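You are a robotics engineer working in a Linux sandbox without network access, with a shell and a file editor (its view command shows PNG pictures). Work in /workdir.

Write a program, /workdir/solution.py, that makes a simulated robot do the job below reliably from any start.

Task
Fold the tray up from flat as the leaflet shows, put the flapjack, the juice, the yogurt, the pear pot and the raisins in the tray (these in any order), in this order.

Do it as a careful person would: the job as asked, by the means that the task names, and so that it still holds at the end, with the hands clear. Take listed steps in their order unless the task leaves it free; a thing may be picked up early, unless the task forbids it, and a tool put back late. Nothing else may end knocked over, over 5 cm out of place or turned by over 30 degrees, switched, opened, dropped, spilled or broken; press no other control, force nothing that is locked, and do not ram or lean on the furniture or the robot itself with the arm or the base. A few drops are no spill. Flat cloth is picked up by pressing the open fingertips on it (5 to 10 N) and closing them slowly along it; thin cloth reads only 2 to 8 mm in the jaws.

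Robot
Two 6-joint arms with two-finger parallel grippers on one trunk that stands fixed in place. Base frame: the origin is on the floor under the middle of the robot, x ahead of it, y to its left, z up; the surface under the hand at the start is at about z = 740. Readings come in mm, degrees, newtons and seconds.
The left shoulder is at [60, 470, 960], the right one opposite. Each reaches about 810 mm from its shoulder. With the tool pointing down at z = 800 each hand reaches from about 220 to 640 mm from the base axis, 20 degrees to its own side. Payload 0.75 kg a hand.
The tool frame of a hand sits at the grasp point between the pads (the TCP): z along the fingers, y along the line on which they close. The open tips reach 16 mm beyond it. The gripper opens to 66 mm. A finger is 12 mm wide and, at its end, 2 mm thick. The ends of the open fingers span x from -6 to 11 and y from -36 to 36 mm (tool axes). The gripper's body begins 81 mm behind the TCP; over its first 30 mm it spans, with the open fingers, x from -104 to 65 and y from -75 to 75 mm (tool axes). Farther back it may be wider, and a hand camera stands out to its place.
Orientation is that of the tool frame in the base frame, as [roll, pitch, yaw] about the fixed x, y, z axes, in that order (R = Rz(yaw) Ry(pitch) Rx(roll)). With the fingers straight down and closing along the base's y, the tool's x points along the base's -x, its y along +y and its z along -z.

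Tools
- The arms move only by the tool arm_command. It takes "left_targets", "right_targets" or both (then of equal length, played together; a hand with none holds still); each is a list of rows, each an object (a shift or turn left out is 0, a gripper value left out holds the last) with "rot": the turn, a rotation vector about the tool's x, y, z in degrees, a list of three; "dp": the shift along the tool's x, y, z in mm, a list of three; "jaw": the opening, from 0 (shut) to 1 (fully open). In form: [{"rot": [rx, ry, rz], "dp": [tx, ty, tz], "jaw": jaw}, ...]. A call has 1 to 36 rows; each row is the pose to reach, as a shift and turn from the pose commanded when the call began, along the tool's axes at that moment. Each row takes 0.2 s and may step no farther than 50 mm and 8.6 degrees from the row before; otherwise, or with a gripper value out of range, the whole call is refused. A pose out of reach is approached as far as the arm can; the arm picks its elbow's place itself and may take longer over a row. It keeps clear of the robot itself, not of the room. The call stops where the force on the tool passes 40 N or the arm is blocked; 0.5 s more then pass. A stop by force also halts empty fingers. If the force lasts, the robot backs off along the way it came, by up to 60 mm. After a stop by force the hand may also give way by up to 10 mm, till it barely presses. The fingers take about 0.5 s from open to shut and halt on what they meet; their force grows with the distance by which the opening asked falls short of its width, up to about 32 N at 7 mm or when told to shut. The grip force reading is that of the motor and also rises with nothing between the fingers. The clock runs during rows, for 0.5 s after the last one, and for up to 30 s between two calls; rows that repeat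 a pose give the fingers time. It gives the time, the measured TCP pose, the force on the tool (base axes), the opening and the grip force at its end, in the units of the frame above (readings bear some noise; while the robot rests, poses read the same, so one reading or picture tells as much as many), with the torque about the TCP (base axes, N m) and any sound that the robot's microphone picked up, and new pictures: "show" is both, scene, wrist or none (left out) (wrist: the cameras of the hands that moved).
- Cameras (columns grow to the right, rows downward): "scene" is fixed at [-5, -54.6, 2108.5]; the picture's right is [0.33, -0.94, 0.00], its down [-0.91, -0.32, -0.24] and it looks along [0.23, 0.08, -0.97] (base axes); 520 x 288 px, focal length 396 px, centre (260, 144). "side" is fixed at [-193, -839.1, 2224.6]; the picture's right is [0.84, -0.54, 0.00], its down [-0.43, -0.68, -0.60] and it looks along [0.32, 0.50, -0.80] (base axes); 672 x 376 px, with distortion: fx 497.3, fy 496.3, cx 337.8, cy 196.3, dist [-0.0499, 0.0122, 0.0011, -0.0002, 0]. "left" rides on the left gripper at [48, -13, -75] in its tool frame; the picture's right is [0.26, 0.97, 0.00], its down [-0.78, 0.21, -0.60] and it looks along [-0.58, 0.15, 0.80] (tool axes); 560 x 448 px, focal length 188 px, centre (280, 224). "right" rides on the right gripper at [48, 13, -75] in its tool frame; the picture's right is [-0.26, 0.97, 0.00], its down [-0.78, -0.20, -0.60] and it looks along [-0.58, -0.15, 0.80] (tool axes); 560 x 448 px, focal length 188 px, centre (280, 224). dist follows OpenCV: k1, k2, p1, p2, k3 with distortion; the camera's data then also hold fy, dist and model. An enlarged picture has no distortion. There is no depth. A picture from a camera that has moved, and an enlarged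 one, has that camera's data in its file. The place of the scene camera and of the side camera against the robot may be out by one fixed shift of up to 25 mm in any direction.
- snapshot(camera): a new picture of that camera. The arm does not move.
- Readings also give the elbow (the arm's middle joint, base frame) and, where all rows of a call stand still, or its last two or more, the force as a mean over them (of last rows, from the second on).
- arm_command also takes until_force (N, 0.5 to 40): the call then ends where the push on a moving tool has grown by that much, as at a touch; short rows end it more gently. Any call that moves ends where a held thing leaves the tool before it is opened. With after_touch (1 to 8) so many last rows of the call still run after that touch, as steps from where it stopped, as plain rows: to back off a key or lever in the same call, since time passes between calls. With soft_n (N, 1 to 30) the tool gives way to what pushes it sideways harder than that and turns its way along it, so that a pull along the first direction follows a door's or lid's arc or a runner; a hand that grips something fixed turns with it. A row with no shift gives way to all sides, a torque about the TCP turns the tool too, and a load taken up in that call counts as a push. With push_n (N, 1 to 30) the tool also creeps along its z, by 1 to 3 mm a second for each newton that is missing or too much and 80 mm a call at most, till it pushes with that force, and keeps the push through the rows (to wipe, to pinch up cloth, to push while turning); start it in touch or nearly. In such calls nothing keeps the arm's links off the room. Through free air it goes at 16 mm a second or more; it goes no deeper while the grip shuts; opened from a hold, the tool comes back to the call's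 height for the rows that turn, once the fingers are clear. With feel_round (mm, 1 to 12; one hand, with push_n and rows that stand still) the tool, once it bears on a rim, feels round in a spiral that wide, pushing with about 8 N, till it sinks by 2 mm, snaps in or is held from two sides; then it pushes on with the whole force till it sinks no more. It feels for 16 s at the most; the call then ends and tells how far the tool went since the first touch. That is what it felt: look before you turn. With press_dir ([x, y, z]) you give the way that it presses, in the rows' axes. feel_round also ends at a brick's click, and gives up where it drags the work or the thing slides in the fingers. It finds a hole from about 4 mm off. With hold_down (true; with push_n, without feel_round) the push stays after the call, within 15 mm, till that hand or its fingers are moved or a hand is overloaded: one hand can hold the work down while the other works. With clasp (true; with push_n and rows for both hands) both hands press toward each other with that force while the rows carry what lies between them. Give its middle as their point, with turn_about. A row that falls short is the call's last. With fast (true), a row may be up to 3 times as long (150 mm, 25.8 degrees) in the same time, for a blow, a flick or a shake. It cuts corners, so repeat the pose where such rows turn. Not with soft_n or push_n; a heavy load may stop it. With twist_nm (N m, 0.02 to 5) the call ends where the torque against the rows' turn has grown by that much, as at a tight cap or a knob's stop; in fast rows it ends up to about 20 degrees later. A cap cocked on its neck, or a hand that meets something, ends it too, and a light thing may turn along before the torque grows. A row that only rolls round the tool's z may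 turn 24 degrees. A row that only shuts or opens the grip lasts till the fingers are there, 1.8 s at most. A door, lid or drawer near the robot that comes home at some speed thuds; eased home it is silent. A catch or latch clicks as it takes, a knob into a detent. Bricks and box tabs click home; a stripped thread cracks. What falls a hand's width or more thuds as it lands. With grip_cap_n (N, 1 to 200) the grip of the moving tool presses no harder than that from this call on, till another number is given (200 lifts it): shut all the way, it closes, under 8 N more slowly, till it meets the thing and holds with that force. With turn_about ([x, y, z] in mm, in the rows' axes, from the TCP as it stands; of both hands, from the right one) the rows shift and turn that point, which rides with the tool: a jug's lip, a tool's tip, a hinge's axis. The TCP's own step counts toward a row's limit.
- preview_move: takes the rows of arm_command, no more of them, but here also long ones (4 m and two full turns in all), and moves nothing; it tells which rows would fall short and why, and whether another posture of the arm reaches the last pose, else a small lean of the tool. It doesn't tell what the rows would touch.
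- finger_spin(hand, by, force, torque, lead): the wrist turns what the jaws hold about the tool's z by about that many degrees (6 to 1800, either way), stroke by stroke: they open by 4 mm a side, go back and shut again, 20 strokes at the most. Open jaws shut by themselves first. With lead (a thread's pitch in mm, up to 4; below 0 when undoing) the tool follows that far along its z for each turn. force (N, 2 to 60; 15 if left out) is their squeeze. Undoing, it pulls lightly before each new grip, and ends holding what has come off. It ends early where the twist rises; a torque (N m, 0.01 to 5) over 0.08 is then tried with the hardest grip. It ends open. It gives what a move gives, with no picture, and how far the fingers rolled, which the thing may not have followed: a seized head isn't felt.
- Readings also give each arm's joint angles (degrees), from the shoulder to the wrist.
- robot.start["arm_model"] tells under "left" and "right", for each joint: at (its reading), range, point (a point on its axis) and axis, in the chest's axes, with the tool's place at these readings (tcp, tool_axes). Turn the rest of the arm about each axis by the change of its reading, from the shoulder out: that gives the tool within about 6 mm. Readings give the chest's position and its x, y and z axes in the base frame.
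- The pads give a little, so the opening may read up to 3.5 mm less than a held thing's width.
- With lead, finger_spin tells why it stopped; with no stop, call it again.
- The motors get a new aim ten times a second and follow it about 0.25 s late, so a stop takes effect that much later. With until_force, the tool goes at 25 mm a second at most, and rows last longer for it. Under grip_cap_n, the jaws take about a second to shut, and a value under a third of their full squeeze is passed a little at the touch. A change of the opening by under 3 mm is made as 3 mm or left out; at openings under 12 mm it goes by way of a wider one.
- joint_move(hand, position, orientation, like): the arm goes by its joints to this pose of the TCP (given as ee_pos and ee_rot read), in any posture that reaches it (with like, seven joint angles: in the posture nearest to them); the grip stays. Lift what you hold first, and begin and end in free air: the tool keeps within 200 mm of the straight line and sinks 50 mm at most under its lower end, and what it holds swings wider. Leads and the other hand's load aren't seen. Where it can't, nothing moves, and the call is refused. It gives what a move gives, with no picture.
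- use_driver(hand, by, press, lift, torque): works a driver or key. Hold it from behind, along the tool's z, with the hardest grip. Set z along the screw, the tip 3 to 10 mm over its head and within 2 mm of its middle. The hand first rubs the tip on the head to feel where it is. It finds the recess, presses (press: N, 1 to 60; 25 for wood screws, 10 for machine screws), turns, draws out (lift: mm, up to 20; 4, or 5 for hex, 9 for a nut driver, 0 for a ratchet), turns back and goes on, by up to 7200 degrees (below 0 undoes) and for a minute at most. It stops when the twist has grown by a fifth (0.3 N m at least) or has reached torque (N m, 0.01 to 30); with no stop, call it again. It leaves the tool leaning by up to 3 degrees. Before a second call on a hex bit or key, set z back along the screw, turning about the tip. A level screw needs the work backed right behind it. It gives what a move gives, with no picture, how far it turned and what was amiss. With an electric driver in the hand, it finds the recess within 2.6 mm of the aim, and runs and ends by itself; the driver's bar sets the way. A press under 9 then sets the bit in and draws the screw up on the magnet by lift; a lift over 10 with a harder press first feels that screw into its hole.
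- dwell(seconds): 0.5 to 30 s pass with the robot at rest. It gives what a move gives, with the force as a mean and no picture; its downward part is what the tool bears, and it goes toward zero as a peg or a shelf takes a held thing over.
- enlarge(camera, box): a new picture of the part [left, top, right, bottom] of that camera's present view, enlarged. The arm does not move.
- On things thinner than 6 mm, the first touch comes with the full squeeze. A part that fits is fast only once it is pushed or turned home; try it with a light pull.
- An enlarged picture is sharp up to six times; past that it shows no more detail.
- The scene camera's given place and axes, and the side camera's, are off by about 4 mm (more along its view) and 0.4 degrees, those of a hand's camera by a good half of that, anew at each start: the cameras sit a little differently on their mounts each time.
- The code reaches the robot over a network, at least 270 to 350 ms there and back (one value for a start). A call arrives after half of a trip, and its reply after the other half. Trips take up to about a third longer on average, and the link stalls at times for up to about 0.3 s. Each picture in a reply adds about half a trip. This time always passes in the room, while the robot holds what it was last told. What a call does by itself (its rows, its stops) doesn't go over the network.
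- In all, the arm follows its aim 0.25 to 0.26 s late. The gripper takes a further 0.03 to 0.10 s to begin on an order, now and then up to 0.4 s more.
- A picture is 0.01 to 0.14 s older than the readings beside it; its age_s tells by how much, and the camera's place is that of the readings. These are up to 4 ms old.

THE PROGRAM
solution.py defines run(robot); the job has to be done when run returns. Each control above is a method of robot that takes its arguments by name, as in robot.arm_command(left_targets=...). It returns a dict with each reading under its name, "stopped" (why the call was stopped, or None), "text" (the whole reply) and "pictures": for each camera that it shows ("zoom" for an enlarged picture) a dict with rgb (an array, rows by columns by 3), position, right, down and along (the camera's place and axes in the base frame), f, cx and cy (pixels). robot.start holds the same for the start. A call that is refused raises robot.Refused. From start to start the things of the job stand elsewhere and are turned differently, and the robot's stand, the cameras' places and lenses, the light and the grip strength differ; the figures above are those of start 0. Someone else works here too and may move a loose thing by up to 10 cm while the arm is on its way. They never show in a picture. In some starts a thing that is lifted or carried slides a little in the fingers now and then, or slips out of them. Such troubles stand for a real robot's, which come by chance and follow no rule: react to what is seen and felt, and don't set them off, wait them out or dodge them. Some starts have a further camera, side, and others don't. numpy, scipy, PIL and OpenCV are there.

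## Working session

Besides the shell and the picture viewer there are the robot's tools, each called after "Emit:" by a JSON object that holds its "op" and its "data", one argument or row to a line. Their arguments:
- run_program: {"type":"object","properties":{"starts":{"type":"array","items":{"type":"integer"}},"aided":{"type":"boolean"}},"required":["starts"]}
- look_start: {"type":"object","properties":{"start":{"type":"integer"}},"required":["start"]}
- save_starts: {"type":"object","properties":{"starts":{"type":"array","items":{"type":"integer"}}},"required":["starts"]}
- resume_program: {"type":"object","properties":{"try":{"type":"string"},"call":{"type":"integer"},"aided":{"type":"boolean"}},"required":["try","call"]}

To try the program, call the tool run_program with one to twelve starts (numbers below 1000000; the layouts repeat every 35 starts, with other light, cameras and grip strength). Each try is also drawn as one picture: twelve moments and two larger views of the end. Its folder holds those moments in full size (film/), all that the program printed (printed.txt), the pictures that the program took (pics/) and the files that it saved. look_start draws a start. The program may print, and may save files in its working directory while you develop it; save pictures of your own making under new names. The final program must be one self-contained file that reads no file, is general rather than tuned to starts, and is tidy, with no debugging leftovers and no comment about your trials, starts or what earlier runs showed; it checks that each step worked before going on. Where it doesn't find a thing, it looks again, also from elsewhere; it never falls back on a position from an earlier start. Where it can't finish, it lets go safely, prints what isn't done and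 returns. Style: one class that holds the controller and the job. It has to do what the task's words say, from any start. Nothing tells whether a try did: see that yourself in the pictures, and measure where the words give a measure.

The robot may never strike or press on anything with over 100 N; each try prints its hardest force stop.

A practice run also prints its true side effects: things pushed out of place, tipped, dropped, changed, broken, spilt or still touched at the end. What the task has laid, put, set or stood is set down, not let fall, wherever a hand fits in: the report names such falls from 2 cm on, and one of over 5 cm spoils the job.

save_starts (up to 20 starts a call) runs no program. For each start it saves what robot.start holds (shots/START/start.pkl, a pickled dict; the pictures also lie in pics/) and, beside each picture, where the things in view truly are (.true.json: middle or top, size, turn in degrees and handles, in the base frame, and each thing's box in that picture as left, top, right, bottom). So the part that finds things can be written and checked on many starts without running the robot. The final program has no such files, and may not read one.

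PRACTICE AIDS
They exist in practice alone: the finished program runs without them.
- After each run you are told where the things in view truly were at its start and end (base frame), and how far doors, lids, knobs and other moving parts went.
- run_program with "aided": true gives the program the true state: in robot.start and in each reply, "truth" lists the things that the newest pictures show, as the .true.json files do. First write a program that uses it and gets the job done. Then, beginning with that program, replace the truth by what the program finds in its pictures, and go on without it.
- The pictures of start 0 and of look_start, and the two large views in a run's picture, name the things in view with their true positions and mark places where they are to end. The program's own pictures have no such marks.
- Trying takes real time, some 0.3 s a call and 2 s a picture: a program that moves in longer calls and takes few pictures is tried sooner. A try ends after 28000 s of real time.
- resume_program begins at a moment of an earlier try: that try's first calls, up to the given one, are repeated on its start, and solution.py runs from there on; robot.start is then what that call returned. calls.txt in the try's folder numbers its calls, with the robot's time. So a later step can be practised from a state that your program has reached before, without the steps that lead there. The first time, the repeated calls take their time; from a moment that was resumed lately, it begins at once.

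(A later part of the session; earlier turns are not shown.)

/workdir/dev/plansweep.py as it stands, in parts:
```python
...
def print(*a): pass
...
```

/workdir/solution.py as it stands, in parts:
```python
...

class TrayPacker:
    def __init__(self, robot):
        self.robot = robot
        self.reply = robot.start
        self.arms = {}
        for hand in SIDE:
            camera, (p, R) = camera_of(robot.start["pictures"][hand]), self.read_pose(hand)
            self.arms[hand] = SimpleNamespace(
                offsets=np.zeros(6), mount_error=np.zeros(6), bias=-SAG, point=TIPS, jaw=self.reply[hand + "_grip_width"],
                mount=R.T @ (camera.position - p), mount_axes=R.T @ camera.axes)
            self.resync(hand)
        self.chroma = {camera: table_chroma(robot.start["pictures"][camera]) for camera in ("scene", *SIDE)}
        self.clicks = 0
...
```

```bash
cd /workdir && sed -n 1230,1601p solution.py
```

```text
    def strain(self, hand, p, R, opening, blocks, margin):
        """What speaks against this pose of the hand, as a cost; infinite if it is unusable."""
        q = self.solve(hand, p, R, margin=5)
        if q is None or q[4] < 12 or q[2] < 25 or self.solve(hand, p + 70 * UP, R) is None:
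            return np.inf
        body, (read_p, read_R) = hand_points(hand, opening), forward(hand, q)
        points = p + body @ R.T
        gap = min(self.clearance(points, blocks), distance(read_p + body @ read_R.T, [block(*PLATE)]) - 7)
        if gap < 2.5 or points[body[:, 2] < -60, 2].min() < TABLE + 20:
            return np.inf
        return 4 * max(margin - gap, 0) + 0.5 * max(55 - q[2], 0) + 0.5 * max(15 - np.abs(q[:, None] - RANGE).min(), 0)

    def pick_pose(self, name, grasp):
        """The TCP pose of a grasp on the food as it lies now, the fingertips just clear of the ground."""
        food = self.foods[name]
        R, p = food.R @ grasp.R, food.position + food.R @ grasp.place
        lowest = (p + finger(1, OPENING)[::3] @ R.T)[:, 2].min()
        return p + max(self.ground(food.position) + 3 - lowest, 0) * UP, R

    def ground(self, point):
        """The height of the table, or of the tray's floor, under the point."""
        return TABLE + 2.8 * self.in_tray(point)

    def grasps(self, name, leans):
        """The best grasp, in the food's own frame, for each hand, lean and width."""
        kind, food, blocks, best = FOODS[name], self.foods[name], self.obstacles(name), {}
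        height = min(kind.grip - kind.size[2] / 2, np.inf if upright(food) else 8)
        for hand, heading, lean in product(SIDE, range(0, 360, 15 if kind.profile else 90), leans):
            width = kind.size[heading % 180 == 0]
            tool = about_z(heading) @ axes(-UP, [-1, 0, 0]) @ about_y(lean)
            for slack, back, aside, surcharge in HOLDS[:2] if kind.profile else HOLDS:
                grasp = SimpleNamespace(hand=hand, width=width, opening=min(width + slack, OPENING), kind=(name, hand, lean, width),
                                        R=tool, place=about_z(heading) @ [aside, 0, height] - back * tool[:, 2])
                p, R = self.pick_pose(name, grasp)
                grasp.cost = (surcharge + 0.5 * abs(lean) + 0.8 * (width - kind.size[1]) + 0.03 * abs(p[1] + 470 * SIDE[hand])
                              + 15 * self.tried[grasp.kind])
                rival = best.get(grasp.kind, (np.inf,))[0]
                if grasp.cost < rival and width < OPENING - 8 and R[2, 2] < -cos(55) and abs(R[2, 1]) < 0.1:
                    grasp.cost += self.strain(hand, p, R, grasp.opening, blocks, 16)
                    if grasp.cost < rival:
                        best[grasp.kind] = grasp.cost, grasp
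        return [grasp for _, grasp in best.values()]

    def route(self, name, grasp, middle, spin, stand):
        """TCP poses that take the held food level from its place to `middle`, turned by `spin` and, if asked, stood up."""
        food, (p, R) = self.foods[name], self.pick_pose(name, grasp)
        righting = stand * np.cross(food.R[:, 2], UP)
        righting = righting / (np.linalg.norm(righting) + 1e-9) * np.degrees(np.arccos(np.clip(food.R[2, 2], -1, 1)))
        steps = max(np.linalg.norm(middle - food.position) / 25, abs(spin) / 15, np.linalg.norm(righting) / 15)
        poses = []
        for u in np.linspace(0, 1, int(steps) + 2):
            turned = about_z(u * spin) @ turn(u * righting)
            poses.append((food.position + u * (middle - food.position) + turned @ (p - food.position), turned @ R))
        return poses

    def least_lifts(self, name, grasp, poses, blocks):
        """How high each pose has to be for the hand and a sagging food to pass clear; None if they cannot."""
        food, (p, R) = self.foods[name], poses[0]
        points = food.position + food_points(name) @ food.R.T
        load = np.vstack([hand_points(grasp.hand, grasp.width), (points - p) @ R, (points - 12 * UP - p) @ R])
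        lift, lifts = 25, []
        for p, R in poses:
            margin = min(14, 2 + 0.3 * np.linalg.norm(p - poses[0][0]), 2 + 0.3 * np.linalg.norm(p - poses[-1][0]))
            points = p + load @ R.T
            while lift < 140 and (points[:, 2].min() + lift < TABLE + 10 or self.clearance(points + lift * UP, blocks) < margin):
                lift += 10
            lifts.append(lift)
        lifts = lifts[1:] + lifts[-1:]
        usable = lift < 140 and self.passable(grasp.hand, [(p + lift * UP, R) for (p, R), lift in zip(poses, lifts)])
        return lifts if usable else None

    def plan(self, name, spots, stand=True):
        """The cheapest way to take the food to one of the spots, each a cost, a place and the allowed yaws."""
        kind, food, blocks = FOODS[name], self.foods[name], self.obstacles(name)
        options, best = [], SimpleNamespace(cost=np.inf)
        for grasp in self.grasps(name, range(-50, 51, 10) if stand else (-120, -90, -60, 60, 90, 120)):
            righted = self.route(name, grasp, food.position, 0, stand)[-1]
            yaw = bearing((righted[1] @ grasp.R.T)[:, 0])
            for cost, place, yaws in spots:
                if not stand:
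                    spins = wrap(bearing(toward_shoulder(grasp.hand, place)) - bearing(food.R[:, 2]) + np.array([100, 135, 225]))
                elif yaws and not kind.profile:
                    spins = [wrap(wanted - yaw, 180) + half for wanted in yaws for half in (-180, 0, 180)]
                else:
                    spins = np.arange(-270, 271, 15)
                options += [(grasp.cost + cost + 0.05 * abs(spin), grasp, righted, place, spin) for spin in spins]
        for cost, grasp, (p, R), place, spin in sorted(options, key=lambda option: option[0])[:12000]:
            if cost >= best.cost:
                break
            middle = np.r_[place[:2], self.ground(place) + (kind.size[2] / 2 if stand else food.position[2] - TABLE)]
            p, R = middle + about_z(spin) @ (p - food.position), about_z(spin) @ R
            cost += self.strain(grasp.hand, p, R, min(grasp.width + 10, OPENING), blocks, 10)
            if cost < best.cost:
                gap = distance(middle + food_points(name) @ (R @ grasp.R.T).T, blocks)
                cost += 4 * max(10 - gap, 0) if gap > 3 else np.inf
            if cost < best.cost:
                lifts = self.least_lifts(name, grasp, self.route(name, grasp, middle, spin, stand), blocks)
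                cost += 0.12 * max(lifts[-1] - (85 if self.in_tray(middle) else 25), 0) if lifts else np.inf
            if cost < best.cost:
                best = SimpleNamespace(cost=cost, grasp=grasp, middle=middle, spin=spin, stand=stand, lifts=lifts)
        if best.cost == np.inf:
            raise Setback(f"there is no safe way to move the {name}")
        return best

    def plan_righting(self, name):
        """A way to stand a toppled food on the table, or else to lay it crosswise to the arm, where there will be one."""
        spots = self.table_spots(name, self.work_room(self.tray_pose()))
        with self.attempt():
            return self.plan(name, spots)
        return self.plan(name, spots, stand=False)

    def locate(self, name):
        """Makes sure that the food has a known place."""
        if name not in self.foods:
            self.survey([name])
        if name not in self.foods:
            raise Setback(f"the {name} is not in sight")

    def still_there(self, name, hand):
        """Looks at the food again and tells whether it is where the plan has it."""
        before, view = self.foods[name], self.look(hand)
        if not self.recognise(name, [view]) and not shows(view, name, before, 0.6):
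            del self.foods[name]
            self.rise(hand)
            self.recognise(name, [self.look_at(hand, np.r_[before.position[:2], TABLE], 320)])
            self.locate(name)
            return False
        now = self.foods[name]
        if FOODS[name].profile and now.R[:, 2] @ before.R[:, 2] > 0.999:
            now.R = before.R
        elif not FOODS[name].profile and np.trace(now.R @ before.R.T) < 1:
            now.R = about_z(180) @ now.R
        return np.linalg.norm(now.position - before.position) < 10 and np.linalg.norm(turn_vector(now.R @ before.R.T)) < 8

    def approach(self, name, spots):
        """Brings a hand just above the food, following it if it has been moved; gives the plan."""
        for _ in range(5):
            plan = self.plan(name, spots) if upright(self.foods[name]) else self.plan_righting(name)
            hand, food = plan.grasp.hand, self.foods[name]
            self.tried[plan.grasp.kind] += 1
            p, R = self.pick_pose(name, plan.grasp)
            near = np.r_[(p + R @ TIPS)[:2], (food.position + food_points(name) @ food.R.T)[:, 2].max() + 22]
            high = self.above(hand, near + R[:, 2] / R[2, 2] * (TABLE + SAFE_HEIGHT - near[2]), R)
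            self.use(hand)
            self.jump(hand, high, R)
            if self.still_there(name, hand):
                self.move(hand, goal(high, R, plan.grasp.opening), goal(near), free=True)
                if self.still_there(name, hand):
                    return plan
        raise Setback(f"the {name} does not stay in one place")

    def above(self, hand, tip, R):
        """The place at a safe height over the tip, drawn toward the shoulder if the arm is too short there."""
        places = [np.r_[tip[:2], TABLE + SAFE_HEIGHT] + back * toward_shoulder(hand, tip) for back in range(0, 100, 10)]
        return next((place for place in places if self.solve(hand, place - R @ TIPS, R) is not None), places[0])

    def rise(self, hand):
        """Lets go of what the hand holds, takes it straight up to a safe height and opens it."""
        self.steer(hand)
        tip, R, width = self.aimed(hand), self.arms[hand].aim[1], self.reply[hand + "_grip_width"]
        if width > self.arms[hand].jaw + 4:
            self.grip(hand, min(width + 25, OPENING))
        if tip[2] < TABLE + SAFE_HEIGHT - 15:
            self.move(hand, goal(push=np.zeros(3)), goal(tip + min(60, TABLE + SAFE_HEIGHT - tip[2]) * UP), goal(self.above(hand, tip, R)))
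        if self.arms[hand].jaw < OPENING:
            self.grip(hand, OPENING)

    def carry(self, name, spots):
        """Picks the food up and stands it on one of the spots.

        It is put back if the tray has been moved meanwhile, and a toppled one is only stood up on the table.
        """
        plan = self.approach(name, spots)
        grasp, hand, food = plan.grasp, plan.grasp.hand, self.foods[name]
        tips = [(p + R @ TIPS, R) for p, R in self.route(name, grasp, plan.middle, plan.spin, plan.stand)]
        way = [goal(tip + lift * UP, R) for (tip, R), lift in zip(tips, plan.lifts)]
        (pick, R), (place, turned) = tips[0], tips[-1]
        try:
            self.move(hand, goal(np.r_[pick[:2], self.aimed(hand)[2] - 14], R, grasp.opening), free=True, step=10)
            self.move(hand, goal(pick), step=12)
            width = self.grip(hand, 0, FOODS[name].squeeze)
            if not grasp.width - 10 < width < grasp.width + 4:
                raise Setback(f"the fingers close to {width:.0f} mm on the {name}")
            sunk = (pick[2] - self.tip(hand)[2]) * UP
            self.move(hand, goal(pick + 10 * UP), *way, free=True, step=20)
            middle = plan.middle
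            if self.tray.locked and self.in_tray(middle):
                slot = self.from_tray(middle)
                self.follow_tray(self.look(hand))
                middle = self.spot("right", *slot)
            if np.linalg.norm(middle - plan.middle) > 12:
                self.move(hand, *way[::-1], free=True, step=20)
                self.set_down(hand, pick - sunk)
                raise Setback("the tray has been moved")
            self.set_down(hand, place - sunk + middle - plan.middle)
            food.position, food.R = middle, turned @ grasp.R.T
        finally:
            self.grip(hand, min(grasp.width + 10, OPENING))
            self.rise(hand)
        view = self.look(hand)
        self.recognise(name, [view])
        if not shows(view, name, food) or not upright(self.foods[name]):
            raise Setback(f"the {name} does not stand where it was put")
        self.tried.clear()

    def set_down(self, hand, tip):
        """Lowers the held food until it stands. A stop on the last millimetres means that it has touched down."""
        self.move(hand, goal(np.r_[tip[:2], self.aimed(hand)[2] - 5]), goal(tip + 12 * UP), step=15)
        with self.attempt():
            self.move(hand, goal(tip - 1.5 * UP), step=4)

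    def in_the_way(self, name, position, room):
        half = np.array(FOODS[name].size) / 2
        return distance(np.array([[*position[:2], TABLE + 2 * half[2]], [*position[:2], TABLE]]), room) - np.hypot(*half[:2]) < 10

    def table_spots(self, name, room):
        """Bare places outside the room, those near the food and far from the others first."""
        others, here = self.obstacles(name), self.foods[name].position
        spots = [(0.04 * np.linalg.norm(place - here) + 0.3 * max(100 - distance(place[None], others), 0), place, None)
                 for place in self.bare if place[0] < 540 and not self.in_the_way(name, place, room)]
        return sorted(spots, key=lambda spot: spot[0])[:60:2]

    def tray_spots(self, name):
        """Places in the tray: the middle for the flapjack, else a corner, best on the food's side and in front if it is tall."""
        slots, yaws = ([(0, 0)], [90]) if name == "flapjack" else (product((-55, 55), (-31, 31)), [0, 90])
        tall, side = FOODS[name].size[2] > 80, self.from_tray(self.foods[name].position)[0]
        return [(0.5 * np.hypot(dx, dy) + 30 * (x * side < 0) + 20 * (tall == (y > 0)), self.spot("right", x + dx, y + dy, 0),
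                 [self.tray.yaw + yaw for yaw in yaws]) for x, y in slots for dx, dy in product((-6, 0, 6), repeat=2)]

    def clear_room(self, room):
        """Moves every food that stands in these blocks to a bare place nearby, the tallest first."""
        for name in 5 * list(FOODS)[::-1]:
            if name in self.foods and self.in_the_way(name, self.foods[name].position, room):
                with self.attempt():
                    self.carry(name, self.table_spots(name, room))

    # ---------------------------------------------------------------- the job

    def working_pose(self):
        """Where both hands can work on the tray, between the robot's base plate and the leaflet."""
        leaflet = self.back[np.abs(self.back[:, 1] + 45) < 230, 0].min()
        return np.array([np.clip(leaflet - 172, 380, 398), -45, -90])

    def work_room(self, pose):
        return [block(*corners, np.r_[pose[:2], TABLE], about_z(pose[2])) for corners in WORK_ROOM]

    def find_blank(self, hand):
        """Measures the flat blank's pose anew."""
        blank = tray_shape({})
        for variant in (0, 1, 1):
            view = self.look_at(hand, self.tray.centre, 330, variant)
            rough, _ = search(view, "tray", blank, self.tray.centre[:2], 160, self.tray.yaw + np.arange(-60, 61, 3), 5)
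            pose, _, quality = fit("tray", lambda x: [(view, placed(blank, *x))], rough, np.array([20, 20, 5]), (14, 8, 4, 3))
            if quality > 0.5:
                return self.set_tray(pose)
        raise Setback("the flat tray is not where it was")

    def blank_moves(self, pose):
        """Ways to bring the blank nearer to the pose: a cost, the hand, the poses passed, the fingertips' place and force.

        It is turned by pushing the edge of an end flap, and then, or if need be before, slid by pressing on its floor.
        """
        now = self.tray_pose()
        off, moves = pose - now, []
        for hand, e in SIDE.items():
            if abs(off[2]) > 4:
                pivot = np.array([-80.0 * e, 0, 0])
                poses = [now + (about_z(now[2]) - about_z(now[2] + a)) @ pivot + a * UP for a in np.linspace(-3 * np.sign(off[2]), off[2], 8)]
                moves.append((0, hand, poses, [207 * e, -77 * e * np.sign(off[2]), 0], 9))
            if abs(off[0]) > 7 or abs(off[1]) > 15:
                moves += [(500, hand, np.linspace(now, np.r_[pose[:2], now[2]], 8), [x * e, 0, 3], 14) for x in (20, 70)]
        return moves

    def place_blank(self):
        """Brings the blank to the working pose, moving foods out of its way and out of the working room."""
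        pose, failures = self.working_pose(), Counter()
        for _ in range(14):
            self.clear_room(self.work_room(pose))
            moves, options = self.blank_moves(pose), []
            if not moves:
                return
            for (cost, hand, poses, contact, force), (lean, R) in product(moves, orientations((15, 28, 38))):
                way = [placed([np.array(contact)], *on_way)[0] for on_way in poses]
                cost += max(self.strain(hand, tip - R @ TIPS, R, 0, [block(*PLATE)], 20) for tip in (way[0], way[-1]))
                if cost < np.inf and self.passable(hand, [(tip - R @ TIPS, R) for tip in way]):
                    cost += 0.5 * lean + 80 * digging(hand, way[-1], R, way[-1] - way[0]) + 0.1 * np.linalg.norm((poses[-1] - pose)[:2])
                    cost += 1000 * (not self.over_table(np.array(way), 15).all()) + 200 * failures[hand, force]
                    options.append((cost, hand, poses, way, R, force))
            if not options:
                break
            _, hand, poses, way, R, force = min(options, key=lambda option: option[0])
            swept = [block((-x, -y, 0), (x, y, 200), np.r_[on_way[:2], TABLE], about_z(on_way[2]))
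                     for on_way in poses for x, y in ((195, 140), (240, 90))]
            self.clear_room(self.work_room(pose) + swept + [block((-90, -90, 0), (90, 90, 200), tip, radius=90) for tip in way])
            failures[hand, force] += 1
            with self.attempt():
                self.drag(hand, way, R, force)
                failures.clear()
                self.set_tray(poses[-1])
            self.use(hand)
            self.find_blank(hand)
        raise Setback("the flat tray cannot be brought between the hands")

    def drag(self, hand, way, R, force):
        """Presses the shut fingertips down at the start of the way and draws them along it, easing off if they dig in."""
        self.use(hand)
        self.jump(hand, self.above(hand, way[0], R), R)
        self.move(hand, goal(way[0] + 70 * UP, R, 3), goal(way[0] + 12 * UP), free=True)
        self.move(hand, goal(way[0]), goal(push=-force * UP), step=3)
        pressure = force
        for a, b in zip(way, way[1:]):
            pressure -= 0.5 * max(self.reply[hand + "_ft_force"][2] - force - 6, 0)
            self.move(hand, goal(b, push=0.5 * force * unit(b - a) - pressure * UP), step=10)

    def check_tray(self):
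        """Looks into the tray from above; a food counts as packed if it shows upright in its place there."""
        self.use("right")
        inside = {name for name, food in self.foods.items() if self.in_tray(food.position) and upright(food)}
        self.packed, found = set(), False
        for variant in (0, 1, 1):
            view = self.look_at("right", self.tray.centre, 340, variant)
            found = self.follow_tray(view) or found
            self.packed |= {name for name in inside if shows(view, name, self.foods[name])}
            if found and self.packed == inside:
                return
        if not found:
            raise Setback("the folded tray is not in sight")

    def pack(self, name):
        self.locate(name)
        self.carry(name, self.tray_spots(name))
        if self.in_tray(self.foods[name].position):
            self.packed.add(name)

    def pack_foods(self):
        """Packs the foods, the lowest first, so that the fingers never have to pass a taller one."""
        self.check_tray()
        for _ in range(3):
            for name, again in product(FOODS, range(6)):
                with self.attempt():
                    if again and name not in self.packed:
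                        self.check_tray()
                    if name not in self.packed:
                        self.pack(name)
            self.check_tray()
            if len(self.packed) == len(FOODS):
                return

    def prepare(self):
        for hand in SIDE:
            self.rest(hand)
        self.map_table(self.survey(FOODS, self.calibrate(), least=4))

    def run(self):
        """Does the job, takes the hands clear and names whatever is left undone."""
        with self.attempt():
            self.prepare()
            self.place_blank()
            self.fold_tray()
            self.pack_foods()
        for hand in SIDE:
            with self.attempt():
                self.rest(hand)
        undone = [f"putting the {name} in the tray" for name in FOODS if name not in self.packed]
        if len(self.tray.locked) < 2:
            undone.insert(0, "folding the tray up")
        if undone:
            print(f"Not done: {', '.join(undone)}. The last trouble: {self.trouble}.")


def run(robot):
    TrayPacker(robot).run()
```

```bash
cd /workdir && cat mk.sh && python3 - <<'E'
import re
s=open('solution.py').read()
s=s.replace("\n\n\n\nclass TrayPacker","\n\n\nclass TrayPacker")
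s=re.sub(r"\n\n\n+(    # -----)",r"\n\n\1",s)
s=re.sub(r"\n\n+(# -----)",r"\n\n\n\1",s)
open('solution.py','w').write(s)
import ast; ast.parse(s)
print(len(s.splitlines()), max(map(len,s.splitlines())))
print([m.start() for m in re.finditer(r"\n\n\n\n|\n\n\n    ",s)])
E
cp solution.py dev/final_088.py; grep -n -B6 -A6 "SETBACK" runs/087_start140/dbg.txt | cut -c1-200; grep -n -B6 -A8 "SETBACK" runs/087_start149/dbg.txt | cut -c1-200; ls runs | sed 's/.*_start//' | sort -n | uniq | tr '\n' ' '
```

```text
#!/bin/bash
cd /workdir
if [ "$1" = final ]; then cat src/*.py | grep -vE '^\s*(self\.note(_[a-z]+)?\(|print\("(STEP|SETBACK|HEIGHT|MOVED|FOLLOW|DRAG)")' > solution.py; else cat src/*.py dev/hooks.py dev/$1.py > solution.py; fi
python3 -c "import ast;ast.parse(open('solution.py').read())"
1600 147
[]
14-  seen pear pot [ 481.6 -459.8  764. ] 1 1.0 0.94 true None None None
15-CARRY flapjack 106
16-PLAN flapjack right w 36 lean 20 gcost 28 cost 49 from [ 591.1 -164.5  751. ] to [ 520. -640.  751.] spin 0 lift 25 45 t 202.9
17-  seen flapjack [ 518.4 -640.9  751. ] 88 1.0 0.94 true None None None
18-DRAG right [ 212.  -168.4  740. ] [ 368. -271.  740.] [-0.5  0.  -0.9] 0
19-   !! 123 right hand out of reach, approached as far as the arm can: row 3 (row 3: the arm would meet the robot's body; short by 5.0 mm and 0.0 degrees)
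20:SETBACK the right hand has fallen short of its aim
21-BLANK right meant [ 400.7  -50.6 -123.6] seen [400.7 -50.8] -123.7 None None t 243.9
22-DRAG left [589.5  66.8 740. ] [433.3 169.6 740. ] [ 0.4 -0.4 -0.8] 0
23-BLANK left meant [356.3 -37.4 -90. ] seen [302.4   3.4] -106.5 None None t 272.7
24-DRAG left [448.  171.6 740. ] [356.8 213.7 740. ] [ 0.  0. -1.] 0
25-CARRY juice 142
26-PLAN juice left w 38 lean 0 gcost 6 cost 14 from [277.  279.7 792.5] to [400.  440.  792.5] spin 0 lift 25 25 t 279.5
12-  seen raisins [482.  399.5 776. ] 163 1.0 0.95 true None None None
13-CARRY pear pot 112
14-PLAN pear pot right w 56 lean 0 gcost 1 cost 5 from [ 423.9 -430.6  764. ] to [ 520. -460.  764.] spin 0 lift 25 25 t 198.3
15-  seen pear pot [ 520.3 -461.5  764. ] 2 1.0 0.94 true None None None
16-CARRY flapjack 126
17-PLAN flapjack right w 36 lean 0 gcost 4 cost 21 from [ 598.1 -345.8  751. ] to [ 520. -600.  751.] spin 0 lift 25 75 t 221.5
18:SETBACK the fingers close to 45 mm on the flapjack
19-CARRY flapjack 137
20-PLAN flapjack right w 36 lean 10 gcost 9 cost 25 from [ 598.4 -345.7  751. ] to [ 520. -600.  751.] spin 0 lift 25 75 t 244.5
21-  seen flapjack [ 521.7 -599.   751. ] 9 1.0 0.96 true None None None
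22-DRAG right [ 440.9 -294.6  740. ] [ 402.3 -307.9  740. ] [ 0.  0. -1.] 0
23-BLANK right meant [ 325.3 -100.9  -90. ] seen [ 321.6 -101.1] -90.4 None None t 290.2
24-DRAG left [322.1 -31.1 743. ] [398.5  25.  743. ] [ 0.  0. -1.] 0.008376090874159135
25-BLANK left meant [398.  -45.  -90.4] seen [394.5 -41.5] -94.1 None None t 318.0
26-DRAG left [500.6 154.  740. ] [465.8 165.7 740. ] [ 0.  0. -1.] 0
1 2 3 4 7 11 13 15 18 23 27 30 31 32 35 36 37 39 40 41 43 44 45 46 47 49 51 52 54 55 56 57 59 60 108 112 113 118 120 128 131 132 133 134 136 137 138 139 140 141 142 144 145 146 149 150 151 169 
```

Emit:
{"op": "run_program", "data": {
  "starts": [152,154,156,157,158,159,160,161,162,164,165,170],
  "aided": false
}}

```text
start 152: the program ran to its end; ended at 1170 s after 516 calls; force stops 0; side effects: none; picture: runs/088_start152/film.png
truly, at the start (base frame, mm): tray middle [372.0, -11.0, 741.0], turned -86.0 degrees; flapjack middle [520.0, -274.0, 751.0], turned 59.0 degrees; tray inside top [376.0, -11.0, 743.0], turned -86.0 degrees; juice middle [460.0, 353.0, 792.0], turned 61.0 degrees; yogurt middle [543.0, -3.0, 783.0], turned -131.0 degrees; pear pot middle [437.0, -279.0, 764.0], turned -81.0 degrees; raisins middle [302.0, 339.0, 776.0], turned 8.0 degrees; tray right outer wall middle [381.0, -151.0, 741.0], turned to 0.0 degrees (shut 90.0, open 0.0); tray right front ear middle [279.0, -161.0, 741.0], turned to 0.0 degrees (shut 90.0, open 0.0); tray right wall top middle [382.0, -180.0, 741.0], turned to 0.0 degrees (shut 90.0, open 0.0); tray right inner wall middle [384.0, -210.0, 741.0], turned to 0.0 degrees (shut 90.0, open 0.0); tray front wall middle [269.0, -17.0, 741.0], turned to 0.0 degrees (shut 90.0, open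 0.0); tray right back ear middle [482.0, -148.0, 741.0], turned to 0.0 degrees (shut 90.0, open 0.0); tray back wall middle [475.0, -4.0, 741.0], turned to 0.0 degrees (shut 90.0, open 0.0); tray left front ear middle [261.0, 127.0, 741.0], turned to 0.0 degrees (shut 90.0, open 0.0); tray left outer wall middle [363.0, 129.0, 741.0], turned to 0.0 degrees (shut 90.0, open 0.0)
truly, at the end (base frame, mm): tray middle [395.0, -40.0, 741.0], turned -86.0 degrees; flapjack middle [398.0, -42.0, 754.0], turned 4.0 degrees; tray inside top [399.0, -39.0, 743.0], turned -86.0 degrees; juice middle [360.0, 10.0, 795.0], turned 94.0 degrees; yogurt middle [371.0, -97.0, 786.0], turned -101.0 degrees; pear pot middle [427.0, -96.0, 767.0], turned -121.0 degrees; raisins middle [424.0, 21.0, 779.0], turned 4.0 degrees; tray right wall top middle [404.0, -150.0, 794.0], turned to 91.4 degrees (shut 90.0, open 0.0); tray right front ear middle [361.0, -153.0, 767.0], turned to 89.6 degrees (shut 90.0, open 0.0); tray right outer wall middle [404.0, -153.0, 768.0], turned to 89.5 degrees (shut 90.0, open 0.0); tray right inner wall middle [403.0, -146.0, 768.0], turned to 87.8 degrees (shut 90.0, open 0.0); tray right back ear middle [446.0, -146.0, 767.0], turned to 89.6 degrees (shut 90.0, open 0.0); tray left wall top middle [387.0, 70.0, 794.0], turned to 90.9 degrees (shut 90.0, open 0.0); tray left outer wall middle [387.0, 74.0, 768.0], turned to 89.5 degrees (shut 90.0, open 0.0); tray left front ear middle [345.0, 67.0, 767.0], turned to 89.6 degrees (shut 90.0, open 0.0); tray left inner wall middle [387.0, 66.0, 768.0], turned to 88.3 degrees (shut 90.0, open 0.0)
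truly, parts that move: tray right outer wall turns from 90 (shut) to 0 (open) degrees: 0 at the start, -0.1 to 90.5 on the way, 89.5 at the end; tray right front ear turns from 90 (shut) to 0 (open) degrees: 0 at the start, -37.5 to 138.4 on the way, 89.6 at the end; tray right wall top turns from 90 (shut) to 0 (open) degrees: 0 at the start, 0 to 98.8 on the way, 91.4 at the end; tray right inner wall turns from 90 (shut) to 0 (open) degrees: 0 at the start, 0 to 107.4 on the way, 87.8 at the end; tray front wall turns from 90 (shut) to 0 (open) degrees: 0 at the start, 0 to 147.6 on the way, 89.4 at the end; tray right back ear turns from 90 (shut) to 0 (open) degrees: 0 at the start, -33.5 to 142.5 on the way, 89.6 at the end; tray back wall turns from 90 (shut) to 0 (open) degrees: 0 at the start, 0 to 146.7 on the way, 89.4 at the end; tray left front ear turns from 90 (shut) to 0 (open) degrees: 0 at the start, -15.1 to 133.3 on the way, 89.6 at the end

start 154: the program ran to its end; ended at 1188 s after 524 calls; force stops 0; side effects: none; picture: runs/088_start154/film.png
truly, at the start (base frame, mm): tray middle [407.0, -75.0, 741.0], turned 75.0 degrees; flapjack middle [542.0, -423.0, 751.0], turned -111.0 degrees; tray inside top [403.0, -74.0, 743.0], turned 75.0 degrees; juice middle [407.0, 271.0, 792.0], turned 146.0 degrees; yogurt middle [424.0, -357.0, 783.0], turned 31.0 degrees; pear pot middle [505.0, -327.0, 764.0], turned 62.0 degrees; raisins middle [335.0, 229.0, 776.0], turned 23.0 degrees; tray left inner wall middle [356.0, -268.0, 741.0], turned to 0.0 degrees (shut 90.0, open 0.0); tray left wall top middle [364.0, -239.0, 741.0], turned to 0.0 degrees (shut 90.0, open 0.0); tray left outer wall middle [371.0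, -210.0, 741.0], turned to 0.0 degrees (shut 90.0, open 0.0); tray left back ear middle [272.0, -188.0, 741.0], turned to 0.0 degrees (shut 90.0, open 0.0); tray left front ear middle [468.0, -241.0, 741.0], turned to 0.0 degrees (shut 90.0, open 0.0); tray right back ear middle [346.0, 91.0, 741.0], turned to 0.0 degrees (shut 90.0, open 0.0); tray back wall middle [308.0, -49.0, 741.0], turned to 0.0 degrees (shut 90.0, open 0.0); tray front wall middle [507.0, -102.0, 741.0], turned to 0.0 degrees (shut 90.0, open 0.0); tray right outer wall middle [443.0, 60.0, 741.0], turned to 0.0 degrees (shut 90.0, open 0.0)
truly, at the end (base frame, mm): tray middle [395.0, -41.0, 741.0], turned 86.0 degrees; flapjack middle [397.0, -42.0, 754.0], turned 175.0 degrees; tray inside top [391.0, -41.0, 743.0], turned 86.0 degrees; juice middle [367.0, 15.0, 795.0], turned 87.0 degrees; yogurt middle [359.0, -93.0, 786.0], turned 30.0 degrees; pear pot middle [418.0, -98.0, 767.0], turned 18.0 degrees; raisins middle [431.0, 14.0, 779.0], turned -3.0 degrees; tray left wall top middle [388.0, -151.0, 794.0], turned to 91.3 degrees (shut 90.0, open 0.0); tray left outer wall middle [388.0, -154.0, 768.0], turned to 89.5 degrees (shut 90.0, open 0.0); tray left back ear middle [346.0, -148.0, 767.0], turned to 89.6 degrees (shut 90.0, open 0.0); tray left inner wall middle [388.0, -147.0, 768.0], turned to 87.9 degrees (shut 90.0, open 0.0); tray left front ear middle [430.0, -154.0, 767.0], turned to 89.6 degrees (shut 90.0, open 0.0); tray right wall top middle [403.0, 69.0, 794.0], turned to 89.3 degrees (shut 90.0, open 0.0); disposables pack middle [728.0, 545.0, 810.0], turned -92.0 degrees; tray right back ear middle [360.0, 72.0, 767.0], turned to 89.6 degrees (shut 90.0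, open 0.0); tray right outer wall middle [403.0, 72.0, 768.0], turned to 89.5 degrees (shut 90.0, open 0.0)
truly, parts that move: tray left inner wall turns from 90 (shut) to 0 (open) degrees: 0 at the start, 0 to 109.5 on the way, 87.9 at the end; tray left wall top turns from 90 (shut) to 0 (open) degrees: 0 at the start, 0 to 99.5 on the way, 91.3 at the end; tray left outer wall turns from 90 (shut) to 0 (open) degrees: 0 at the start, 0 to 90.4 on the way, 89.5 at the end; tray left back ear turns from 90 (shut) to 0 (open) degrees: 0 at the start, -55.3 to 142.5 on the way, 89.6 at the end; tray left front ear turns from 90 (shut) to 0 (open) degrees: 0 at the start, -34 to 137.5 on the way, 89.6 at the end; tray right back ear turns from 90 (shut) to 0 (open) degrees: 0 at the start, -55.3 to 142.2 on the way, 89.6 at the end; tray back wall turns from 90 (shut) to 0 (open) degrees: 0 at the start, 0 to 153.7 on the way, 89.4 at the end; tray front wall turns from 90 (shut) to 0 (open) degrees: 0 at the start, 0 to 147.6 on the way, 89.4 at the end

start 156: the program ran to its end; ended at 1175 s after 541 calls; force stops 0; side effects: none; picture: runs/088_start156/film.png
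truly, at the start (base frame, mm): tray middle [460.0, -167.0, 741.0], turned -96.0 degrees; flapjack middle [638.0, -347.0, 751.0], turned 40.0 degrees; tray inside top [464.0, -168.0, 743.0], turned -96.0 degrees; juice middle [474.0, 314.0, 792.0], turned 172.0 degrees; yogurt middle [616.0, -134.0, 783.0], turned -76.0 degrees; pear pot middle [311.0, -385.0, 764.0], turned 154.0 degrees; raisins middle [559.0, 127.0, 776.0], turned 62.0 degrees; tray right outer wall middle [445.0, -306.0, 741.0], turned to 0.0 degrees (shut 90.0, open 0.0); tray right wall top middle [442.0, -336.0, 741.0], turned to 0.0 degrees (shut 90.0, open 0.0); tray right inner wall middle [438.0, -365.0, 741.0], turned to 0.0 degrees (shut 90.0, open 0.0); tray right front ear middle [343.0, -300.0, 741.0], turned to 0.0 degrees (shut 90.0, open 0.0); tray right back ear middle [546.0, -322.0, 741.0], turned to 0.0 degrees (shut 90.0, open 0.0); tray left front ear middle [375.0, -13.0, 741.0], turned to 0.0 degrees (shut 90.0, open 0.0); tray front wall middle [358.0, -156.0, 741.0], turned to 0.0 degrees (shut 90.0, open 0.0); tray back wall middle [563.0, -178.0, 741.0], turned to 0.0 degrees (shut 90.0, open 0.0); tray left inner wall middle [482.0, 31.0, 741.0], turned to 0.0 degrees (shut 90.0, open 0.0)
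truly, at the end (base frame, mm): tray middle [402.0, -37.0, 741.0], turned -93.0 degrees; flapjack middle [396.0, -37.0, 754.0], turned -3.0 degrees; tray inside top [406.0, -37.0, 743.0], turned -93.0 degrees; juice middle [373.0, 21.0, 795.0], turned 177.0 degrees; yogurt middle [362.0, -91.0, 786.0], turned -76.0 degrees; pear pot middle [423.0, -86.0, 767.0], turned 110.0 degrees; raisins middle [437.0, 17.0, 779.0], turned 88.0 degrees; tray right wall top middle [395.0, -147.0, 794.0], turned to 90.2 degrees (shut 90.0, open 0.0); tray right outer wall middle [395.0, -150.0, 768.0], turned to 89.5 degrees (shut 90.0, open 0.0); tray right front ear middle [353.0, -145.0, 767.0], turned to 89.6 degrees (shut 90.0, open 0.0); tray right inner wall middle [396.0, -143.0, 768.0], turned to 89.0 degrees (shut 90.0, open 0.0); tray right back ear middle [438.0, -149.0, 767.0], turned to 89.6 degrees (shut 90.0, open 0.0); tray left wall top middle [408.0, 73.0, 794.0], turned to 91.2 degrees (shut 90.0, open 0.0); tray left front ear middle [365.0, 75.0, 767.0], turned to 89.6 degrees (shut 90.0, open 0.0); tray left outer wall middle [408.0, 76.0, 768.0], turned to 89.5 degrees (shut 90.0, open 0.0); tray left inner wall middle [407.0, 69.0, 768.0], turned to 88.0 degrees (shut 90.0, open 0.0)
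truly, parts that move: tray right outer wall turns from 90 (shut) to 0 (open) degrees: 0 at the start, -0.3 to 90.5 on the way, 89.5 at the end; tray right wall top turns from 90 (shut) to 0 (open) degrees: 0 at the start, -0.1 to 99.5 on the way, 90.2 at the end; tray right inner wall turns from 90 (shut) to 0 (open) degrees: 0 at the start, 0 to 109.9 on the way, 89 at the end; tray right front ear turns from 90 (shut) to 0 (open) degrees: 0 at the start, -37 to 139.8 on the way, 89.6 at the end; tray right back ear turns from 90 (shut) to 0 (open) degrees: 0 at the start, -33 to 138.4 on the way, 89.6 at the end; tray left front ear turns from 90 (shut) to 0 (open) degrees: 0 at the start, -18.2 to 135.3 on the way, 89.6 at the end; tray front wall turns from 90 (shut) to 0 (open) degrees: 0 at the start, 0 to 148.8 on the way, 89.4 at the end; tray back wall turns from 90 (shut) to 0 (open) degrees: 0 at the start, 0 to 147.1 on the way, 89.4 at the end

start 157: the program ran to its end; ended at 1116 s after 519 calls; force stops 0; side effects: none; picture: runs/088_start157/film.png
truly, at the start (base frame, mm): tray middle [372.0, -16.0, 741.0], turned 71.0 degrees; flapjack middle [545.0, -374.0, 751.0], turned -80.0 degrees; tray inside top [368.0, -15.0, 743.0], turned 71.0 degrees; juice middle [459.0, 252.0, 792.0], turned 32.0 degrees; yogurt middle [430.0, -411.0, 783.0], turned 13.0 degrees; pear pot middle [311.0, -308.0, 764.0], turned 85.0 degrees; raisins middle [232.0, 223.0, 776.0], turned -48.0 degrees; tray left inner wall middle [306.0, -204.0, 741.0], turned to 0.0 degrees (shut 90.0, open 0.0); tray left wall top middle [316.0, -177.0, 741.0], turned to 0.0 degrees (shut 90.0, open 0.0); tray left front ear middle [420.0, -186.0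, 741.0], turned to 0.0 degrees (shut 90.0, open 0.0); tray left outer wall middle [326.0, -149.0, 741.0], turned to 0.0 degrees (shut 90.0, open 0.0); tray back wall middle [275.0, 18.0, 741.0], turned to 0.0 degrees (shut 90.0, open 0.0); tray right back ear middle [324.0, 153.0, 741.0], turned to 0.0 degrees (shut 90.0, open 0.0); tray right outer wall middle [419.0, 116.0, 741.0], turned to 0.0 degrees (shut 90.0, open 0.0); tray left back ear middle [228.0, -119.0, 741.0], turned to 0.0 degrees (shut 90.0, open 0.0); tray right wall top middle [428.0, 144.0, 741.0], turned to 0.0 degrees (shut 90.0, open 0.0)
truly, at the end (base frame, mm): tray middle [395.0, -34.0, 741.0], turned 89.0 degrees; flapjack middle [396.0, -37.0, 754.0], turned -1.0 degrees; tray inside top [391.0, -34.0, 743.0], turned 89.0 degrees; juice middle [363.0, 20.0, 795.0], turned -2.0 degrees; yogurt middle [360.0, -90.0, 786.0], turned 13.0 degrees; pear pot middle [418.0, -89.0, 767.0], turned 39.0 degrees; raisins middle [428.0, 23.0, 779.0], turned -91.0 degrees; tray left wall top middle [392.0, -144.0, 794.0], turned to 90.6 degrees (shut 90.0, open 0.0); tray left outer wall middle [392.0, -147.0, 768.0], turned to 89.5 degrees (shut 90.0, open 0.0); tray left back ear middle [350.0, -143.0, 767.0], turned to 89.6 degrees (shut 90.0, open 0.0); tray left inner wall middle [392.0, -140.0, 768.0], turned to 88.6 degrees (shut 90.0, open 0.0); tray left front ear middle [435.0, -145.0, 767.0], turned to 89.6 degrees (shut 90.0, open 0.0); tray right wall top middle [397.0, 76.0, 794.0], turned to 89.9 degrees (shut 90.0, open 0.0); tray right back ear middle [355.0, 77.0, 767.0], turned to 89.6 degrees (shut 90.0, open 0.0); tray right outer wall middle [397.0, 80.0, 768.0], turned to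 89.5 degrees (shut 90.0, open 0.0); tray right inner wall middle [397.0, 72.0, 768.0], turned to 89.3 degrees (shut 90.0, open 0.0)
truly, parts that move: tray left inner wall turns from 90 (shut) to 0 (open) degrees: 0 at the start, 0 to 110.2 on the way, 88.6 at the end; tray left wall top turns from 90 (shut) to 0 (open) degrees: 0 at the start, 0 to 98.9 on the way, 90.6 at the end; tray left front ear turns from 90 (shut) to 0 (open) degrees: 0 at the start, -37 to 138 on the way, 89.6 at the end; tray left outer wall turns from 90 (shut) to 0 (open) degrees: 0 at the start, 0 to 90.5 on the way, 89.5 at the end; tray back wall turns from 90 (shut) to 0 (open) degrees: 0 at the start, -0.1 to 149.7 on the way, 89.4 at the end; tray right back ear turns from 90 (shut) to 0 (open) degrees: 0 at the start, -20 to 137.6 on the way, 89.6 at the end; tray right outer wall turns from 90 (shut) to 0 (open) degrees: 0 at the start, 0 to 90.7 on the way, 89.5 at the end; tray left back ear turns from 90 (shut) to 0 (open) degrees: 0 at the start, -40.4 to 139.1 on the way, 89.6 at the end

start 158: the program ran to its end; ended at 1227 s after 604 calls; force stops 1, the hardest at 40 N; side effects: none; picture: runs/088_start158/film.png
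truly, at the start (base frame, mm): tray middle [297.0, -120.0, 741.0], turned -60.0 degrees; flapjack middle [319.0, -422.0, 751.0], turned -154.0 degrees; tray inside top [300.0, -118.0, 743.0], turned -60.0 degrees; juice middle [482.0, 217.0, 792.0], turned -105.0 degrees; yogurt middle [421.0, -480.0, 783.0], turned 32.0 degrees; pear pot middle [525.0, -228.0, 764.0], turned -6.0 degrees; raisins middle [518.0, 18.0, 776.0], turned 20.0 degrees; tray right inner wall middle [395.0, -293.0, 741.0], turned to 0.0 degrees (shut 90.0, open 0.0); tray left back ear middle [314.0, 56.0, 741.0], turned to 0.0 degrees (shut 90.0, open 0.0); tray back wall middle [386.0, -69.0, 741.0], turned to 0.0 degrees (shut 90.0, open 0.0); tray right wall top middle [381.0, -268.0, 741.0], turned to 0.0 degrees (shut 90.0, open 0.0); tray left outer wall middle [227.0, 2.0, 741.0], turned to 0.0 degrees (shut 90.0, open 0.0); tray right outer wall middle [366.0, -242.0, 741.0], turned to 0.0 degrees (shut 90.0, open 0.0); tray left wall top middle [213.0, 28.0, 741.0], turned to 0.0 degrees (shut 90.0, open 0.0); tray right front ear middle [279.0, -296.0, 741.0], turned to 0.0 degrees (shut 90.0, open 0.0); tray left inner wall middle [198.0, 53.0, 741.0], turned to 0.0 degrees (shut 90.0, open 0.0)
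truly, at the end (base frame, mm): tray middle [392.0, -36.0, 741.0], turned -91.0 degrees; flapjack middle [390.0, -35.0, 754.0], turned 179.0 degrees; tray inside top [396.0, -36.0, 743.0], turned -91.0 degrees; juice middle [361.0, 20.0, 795.0], turned -92.0 degrees; yogurt middle [357.0, -91.0, 786.0], turned 32.0 degrees; pear pot middle [416.0, -89.0, 767.0], turned -52.0 degrees; raisins middle [427.0, 21.0, 779.0], turned -1.0 degrees; tray right wall top middle [390.0, -147.0, 794.0], turned to 89.9 degrees (shut 90.0, open 0.0); tray right outer wall middle [390.0, -150.0, 768.0], turned to 89.5 degrees (shut 90.0, open 0.0); tray right front ear middle [347.0, -146.0, 767.0], turned to 89.6 degrees (shut 90.0, open 0.0); tray right inner wall middle [390.0, -143.0, 768.0], turned to 89.3 degrees (shut 90.0, open 0.0); tray right back ear middle [432.0, -147.0, 767.0], turned to 89.6 degrees (shut 90.0, open 0.0); tray left wall top middle [394.0, 74.0, 794.0], turned to 90.3 degrees (shut 90.0, open 0.0); tray left front ear middle [352.0, 75.0, 767.0], turned to 89.6 degrees (shut 90.0, open 0.0); tray left outer wall middle [394.0, 77.0, 768.0], turned to 89.5 degrees (shut 90.0, open 0.0); tray left inner wall middle [394.0, 70.0, 768.0], turned to 89.0 degrees (shut 90.0, open 0.0)
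truly, parts that move: tray right inner wall turns from 90 (shut) to 0 (open) degrees: 0 at the start, 0 to 109 on the way, 89.3 at the end; tray left back ear turns from 90 (shut) to 0 (open) degrees: 0 at the start, -27.9 to 137 on the way, 89.6 at the end; tray back wall turns from 90 (shut) to 0 (open) degrees: 0 at the start, 0 to 146.6 on the way, 89.4 at the end; tray right wall top turns from 90 (shut) to 0 (open) degrees: 0 at the start, 0 to 98.9 on the way, 89.9 at the end; tray left outer wall turns from 90 (shut) to 0 (open) degrees: 0 at the start, 0 to 90.5 on the way, 89.5 at the end; tray right outer wall turns from 90 (shut) to 0 (open) degrees: 0 at the start, 0 to 90.2 on the way, 89.5 at the end; tray left wall top turns from 90 (shut) to 0 (open) degrees: 0 at the start, 0 to 97.9 on the way, 90.3 at the end; tray right front ear turns from 90 (shut) to 0 (open) degrees: 0 at the start, -60.6 to 143.7 on the way, 89.6 at the end

start 159: the program ran to its end; ended at 1154 s after 524 calls; force stops 0; side effects: none; picture: runs/088_start159/film.png
truly, at the start (base frame, mm): tray middle [448.0, -37.0, 741.0], turned -94.0 degrees; flapjack middle [368.0, -350.0, 751.0], turned 151.0 degrees; tray inside top [452.0, -38.0, 743.0], turned -94.0 degrees; juice middle [297.0, 285.0, 792.0], turned -144.0 degrees; yogurt middle [599.0, -158.0, 783.0], turned 28.0 degrees; pear pot middle [498.0, -467.0, 764.0], turned 61.0 degrees; raisins middle [263.0, 116.0, 776.0], turned 47.0 degrees; tray left front ear middle [356.0, 113.0, 741.0], turned to 0.0 degrees (shut 90.0, open 0.0); tray front wall middle [345.0, -30.0, 741.0], turned to 0.0 degrees (shut 90.0, open 0.0); tray right inner wall middle [434.0, -236.0, 741.0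], turned to 0.0 degrees (shut 90.0, open 0.0); tray left outer wall middle [457.0, 102.0, 741.0], turned to 0.0 degrees (shut 90.0, open 0.0); tray left wall top middle [459.0, 132.0, 741.0], turned to 0.0 degrees (shut 90.0, open 0.0); tray right wall top middle [436.0, -207.0, 741.0], turned to 0.0 degrees (shut 90.0, open 0.0); tray left inner wall middle [461.0, 162.0, 741.0], turned to 0.0 degrees (shut 90.0, open 0.0); tray right outer wall middle [438.0, -177.0, 741.0], turned to 0.0 degrees (shut 90.0, open 0.0); tray right back ear middle [540.0, -188.0, 741.0], turned to 0.0 degrees (shut 90.0, open 0.0)
truly, at the end (base frame, mm): tray middle [394.0, -35.0, 741.0], turned -93.0 degrees; flapjack middle [393.0, -35.0, 754.0], turned 178.0 degrees; tray inside top [398.0, -35.0, 743.0], turned -93.0 degrees; juice middle [366.0, 22.0, 795.0], turned 177.0 degrees; yogurt middle [364.0, -89.0, 786.0], turned 25.0 degrees; pear pot middle [419.0, -92.0, 767.0], turned 16.0 degrees; raisins middle [429.0, 21.0, 779.0], turned 88.0 degrees; tray right wall top middle [389.0, -145.0, 794.0], turned to 91.0 degrees (shut 90.0, open 0.0); tray right outer wall middle [389.0, -149.0, 768.0], turned to 89.5 degrees (shut 90.0, open 0.0); tray right front ear middle [347.0, -143.0, 767.0], turned to 89.6 degrees (shut 90.0, open 0.0); tray right inner wall middle [390.0, -142.0, 768.0], turned to 88.2 degrees (shut 90.0, open 0.0); tray right back ear middle [432.0, -147.0, 767.0], turned to 89.6 degrees (shut 90.0, open 0.0); tray left wall top middle [399.0, 75.0, 794.0], turned to 89.7 degrees (shut 90.0, open 0.0); tray left front ear middle [357.0, 77.0, 767.0], turned to 89.6 degrees (shut 90.0, open 0.0); tray left outer wall middle [399.0, 78.0, 768.0], turned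 to 89.5 degrees (shut 90.0, open 0.0); tray left inner wall middle [399.0, 71.0, 768.0], turned to 89.6 degrees (shut 90.0, open 0.0)
truly, parts that move: tray left front ear turns from 90 (shut) to 0 (open) degrees: 0 at the start, -24.3 to 137 on the way, 89.6 at the end; tray front wall turns from 90 (shut) to 0 (open) degrees: 0 at the start, 0 to 151.5 on the way, 89.4 at the end; tray right inner wall turns from 90 (shut) to 0 (open) degrees: 0 at the start, 0 to 109.3 on the way, 88.2 at the end; tray left outer wall turns from 90 (shut) to 0 (open) degrees: 0 at the start, 0 to 90.5 on the way, 89.5 at the end; tray left wall top turns from 90 (shut) to 0 (open) degrees: 0 at the start, 0 to 99.2 on the way, 89.7 at the end; tray right wall top turns from 90 (shut) to 0 (open) degrees: 0 at the start, 0 to 99.3 on the way, 91 at the end; tray left inner wall turns from 90 (shut) to 0 (open) degrees: 0 at the start, 0 to 109.4 on the way, 89.6 at the end; tray right outer wall turns from 90 (shut) to 0 (open) degrees: 0 at the start, 0 to 90.5 on the way, 89.5 at the end

start 160: the program ran to its end; ended at 1139 s after 523 calls; force stops 0; side effects: none; picture: runs/088_start160/film.png
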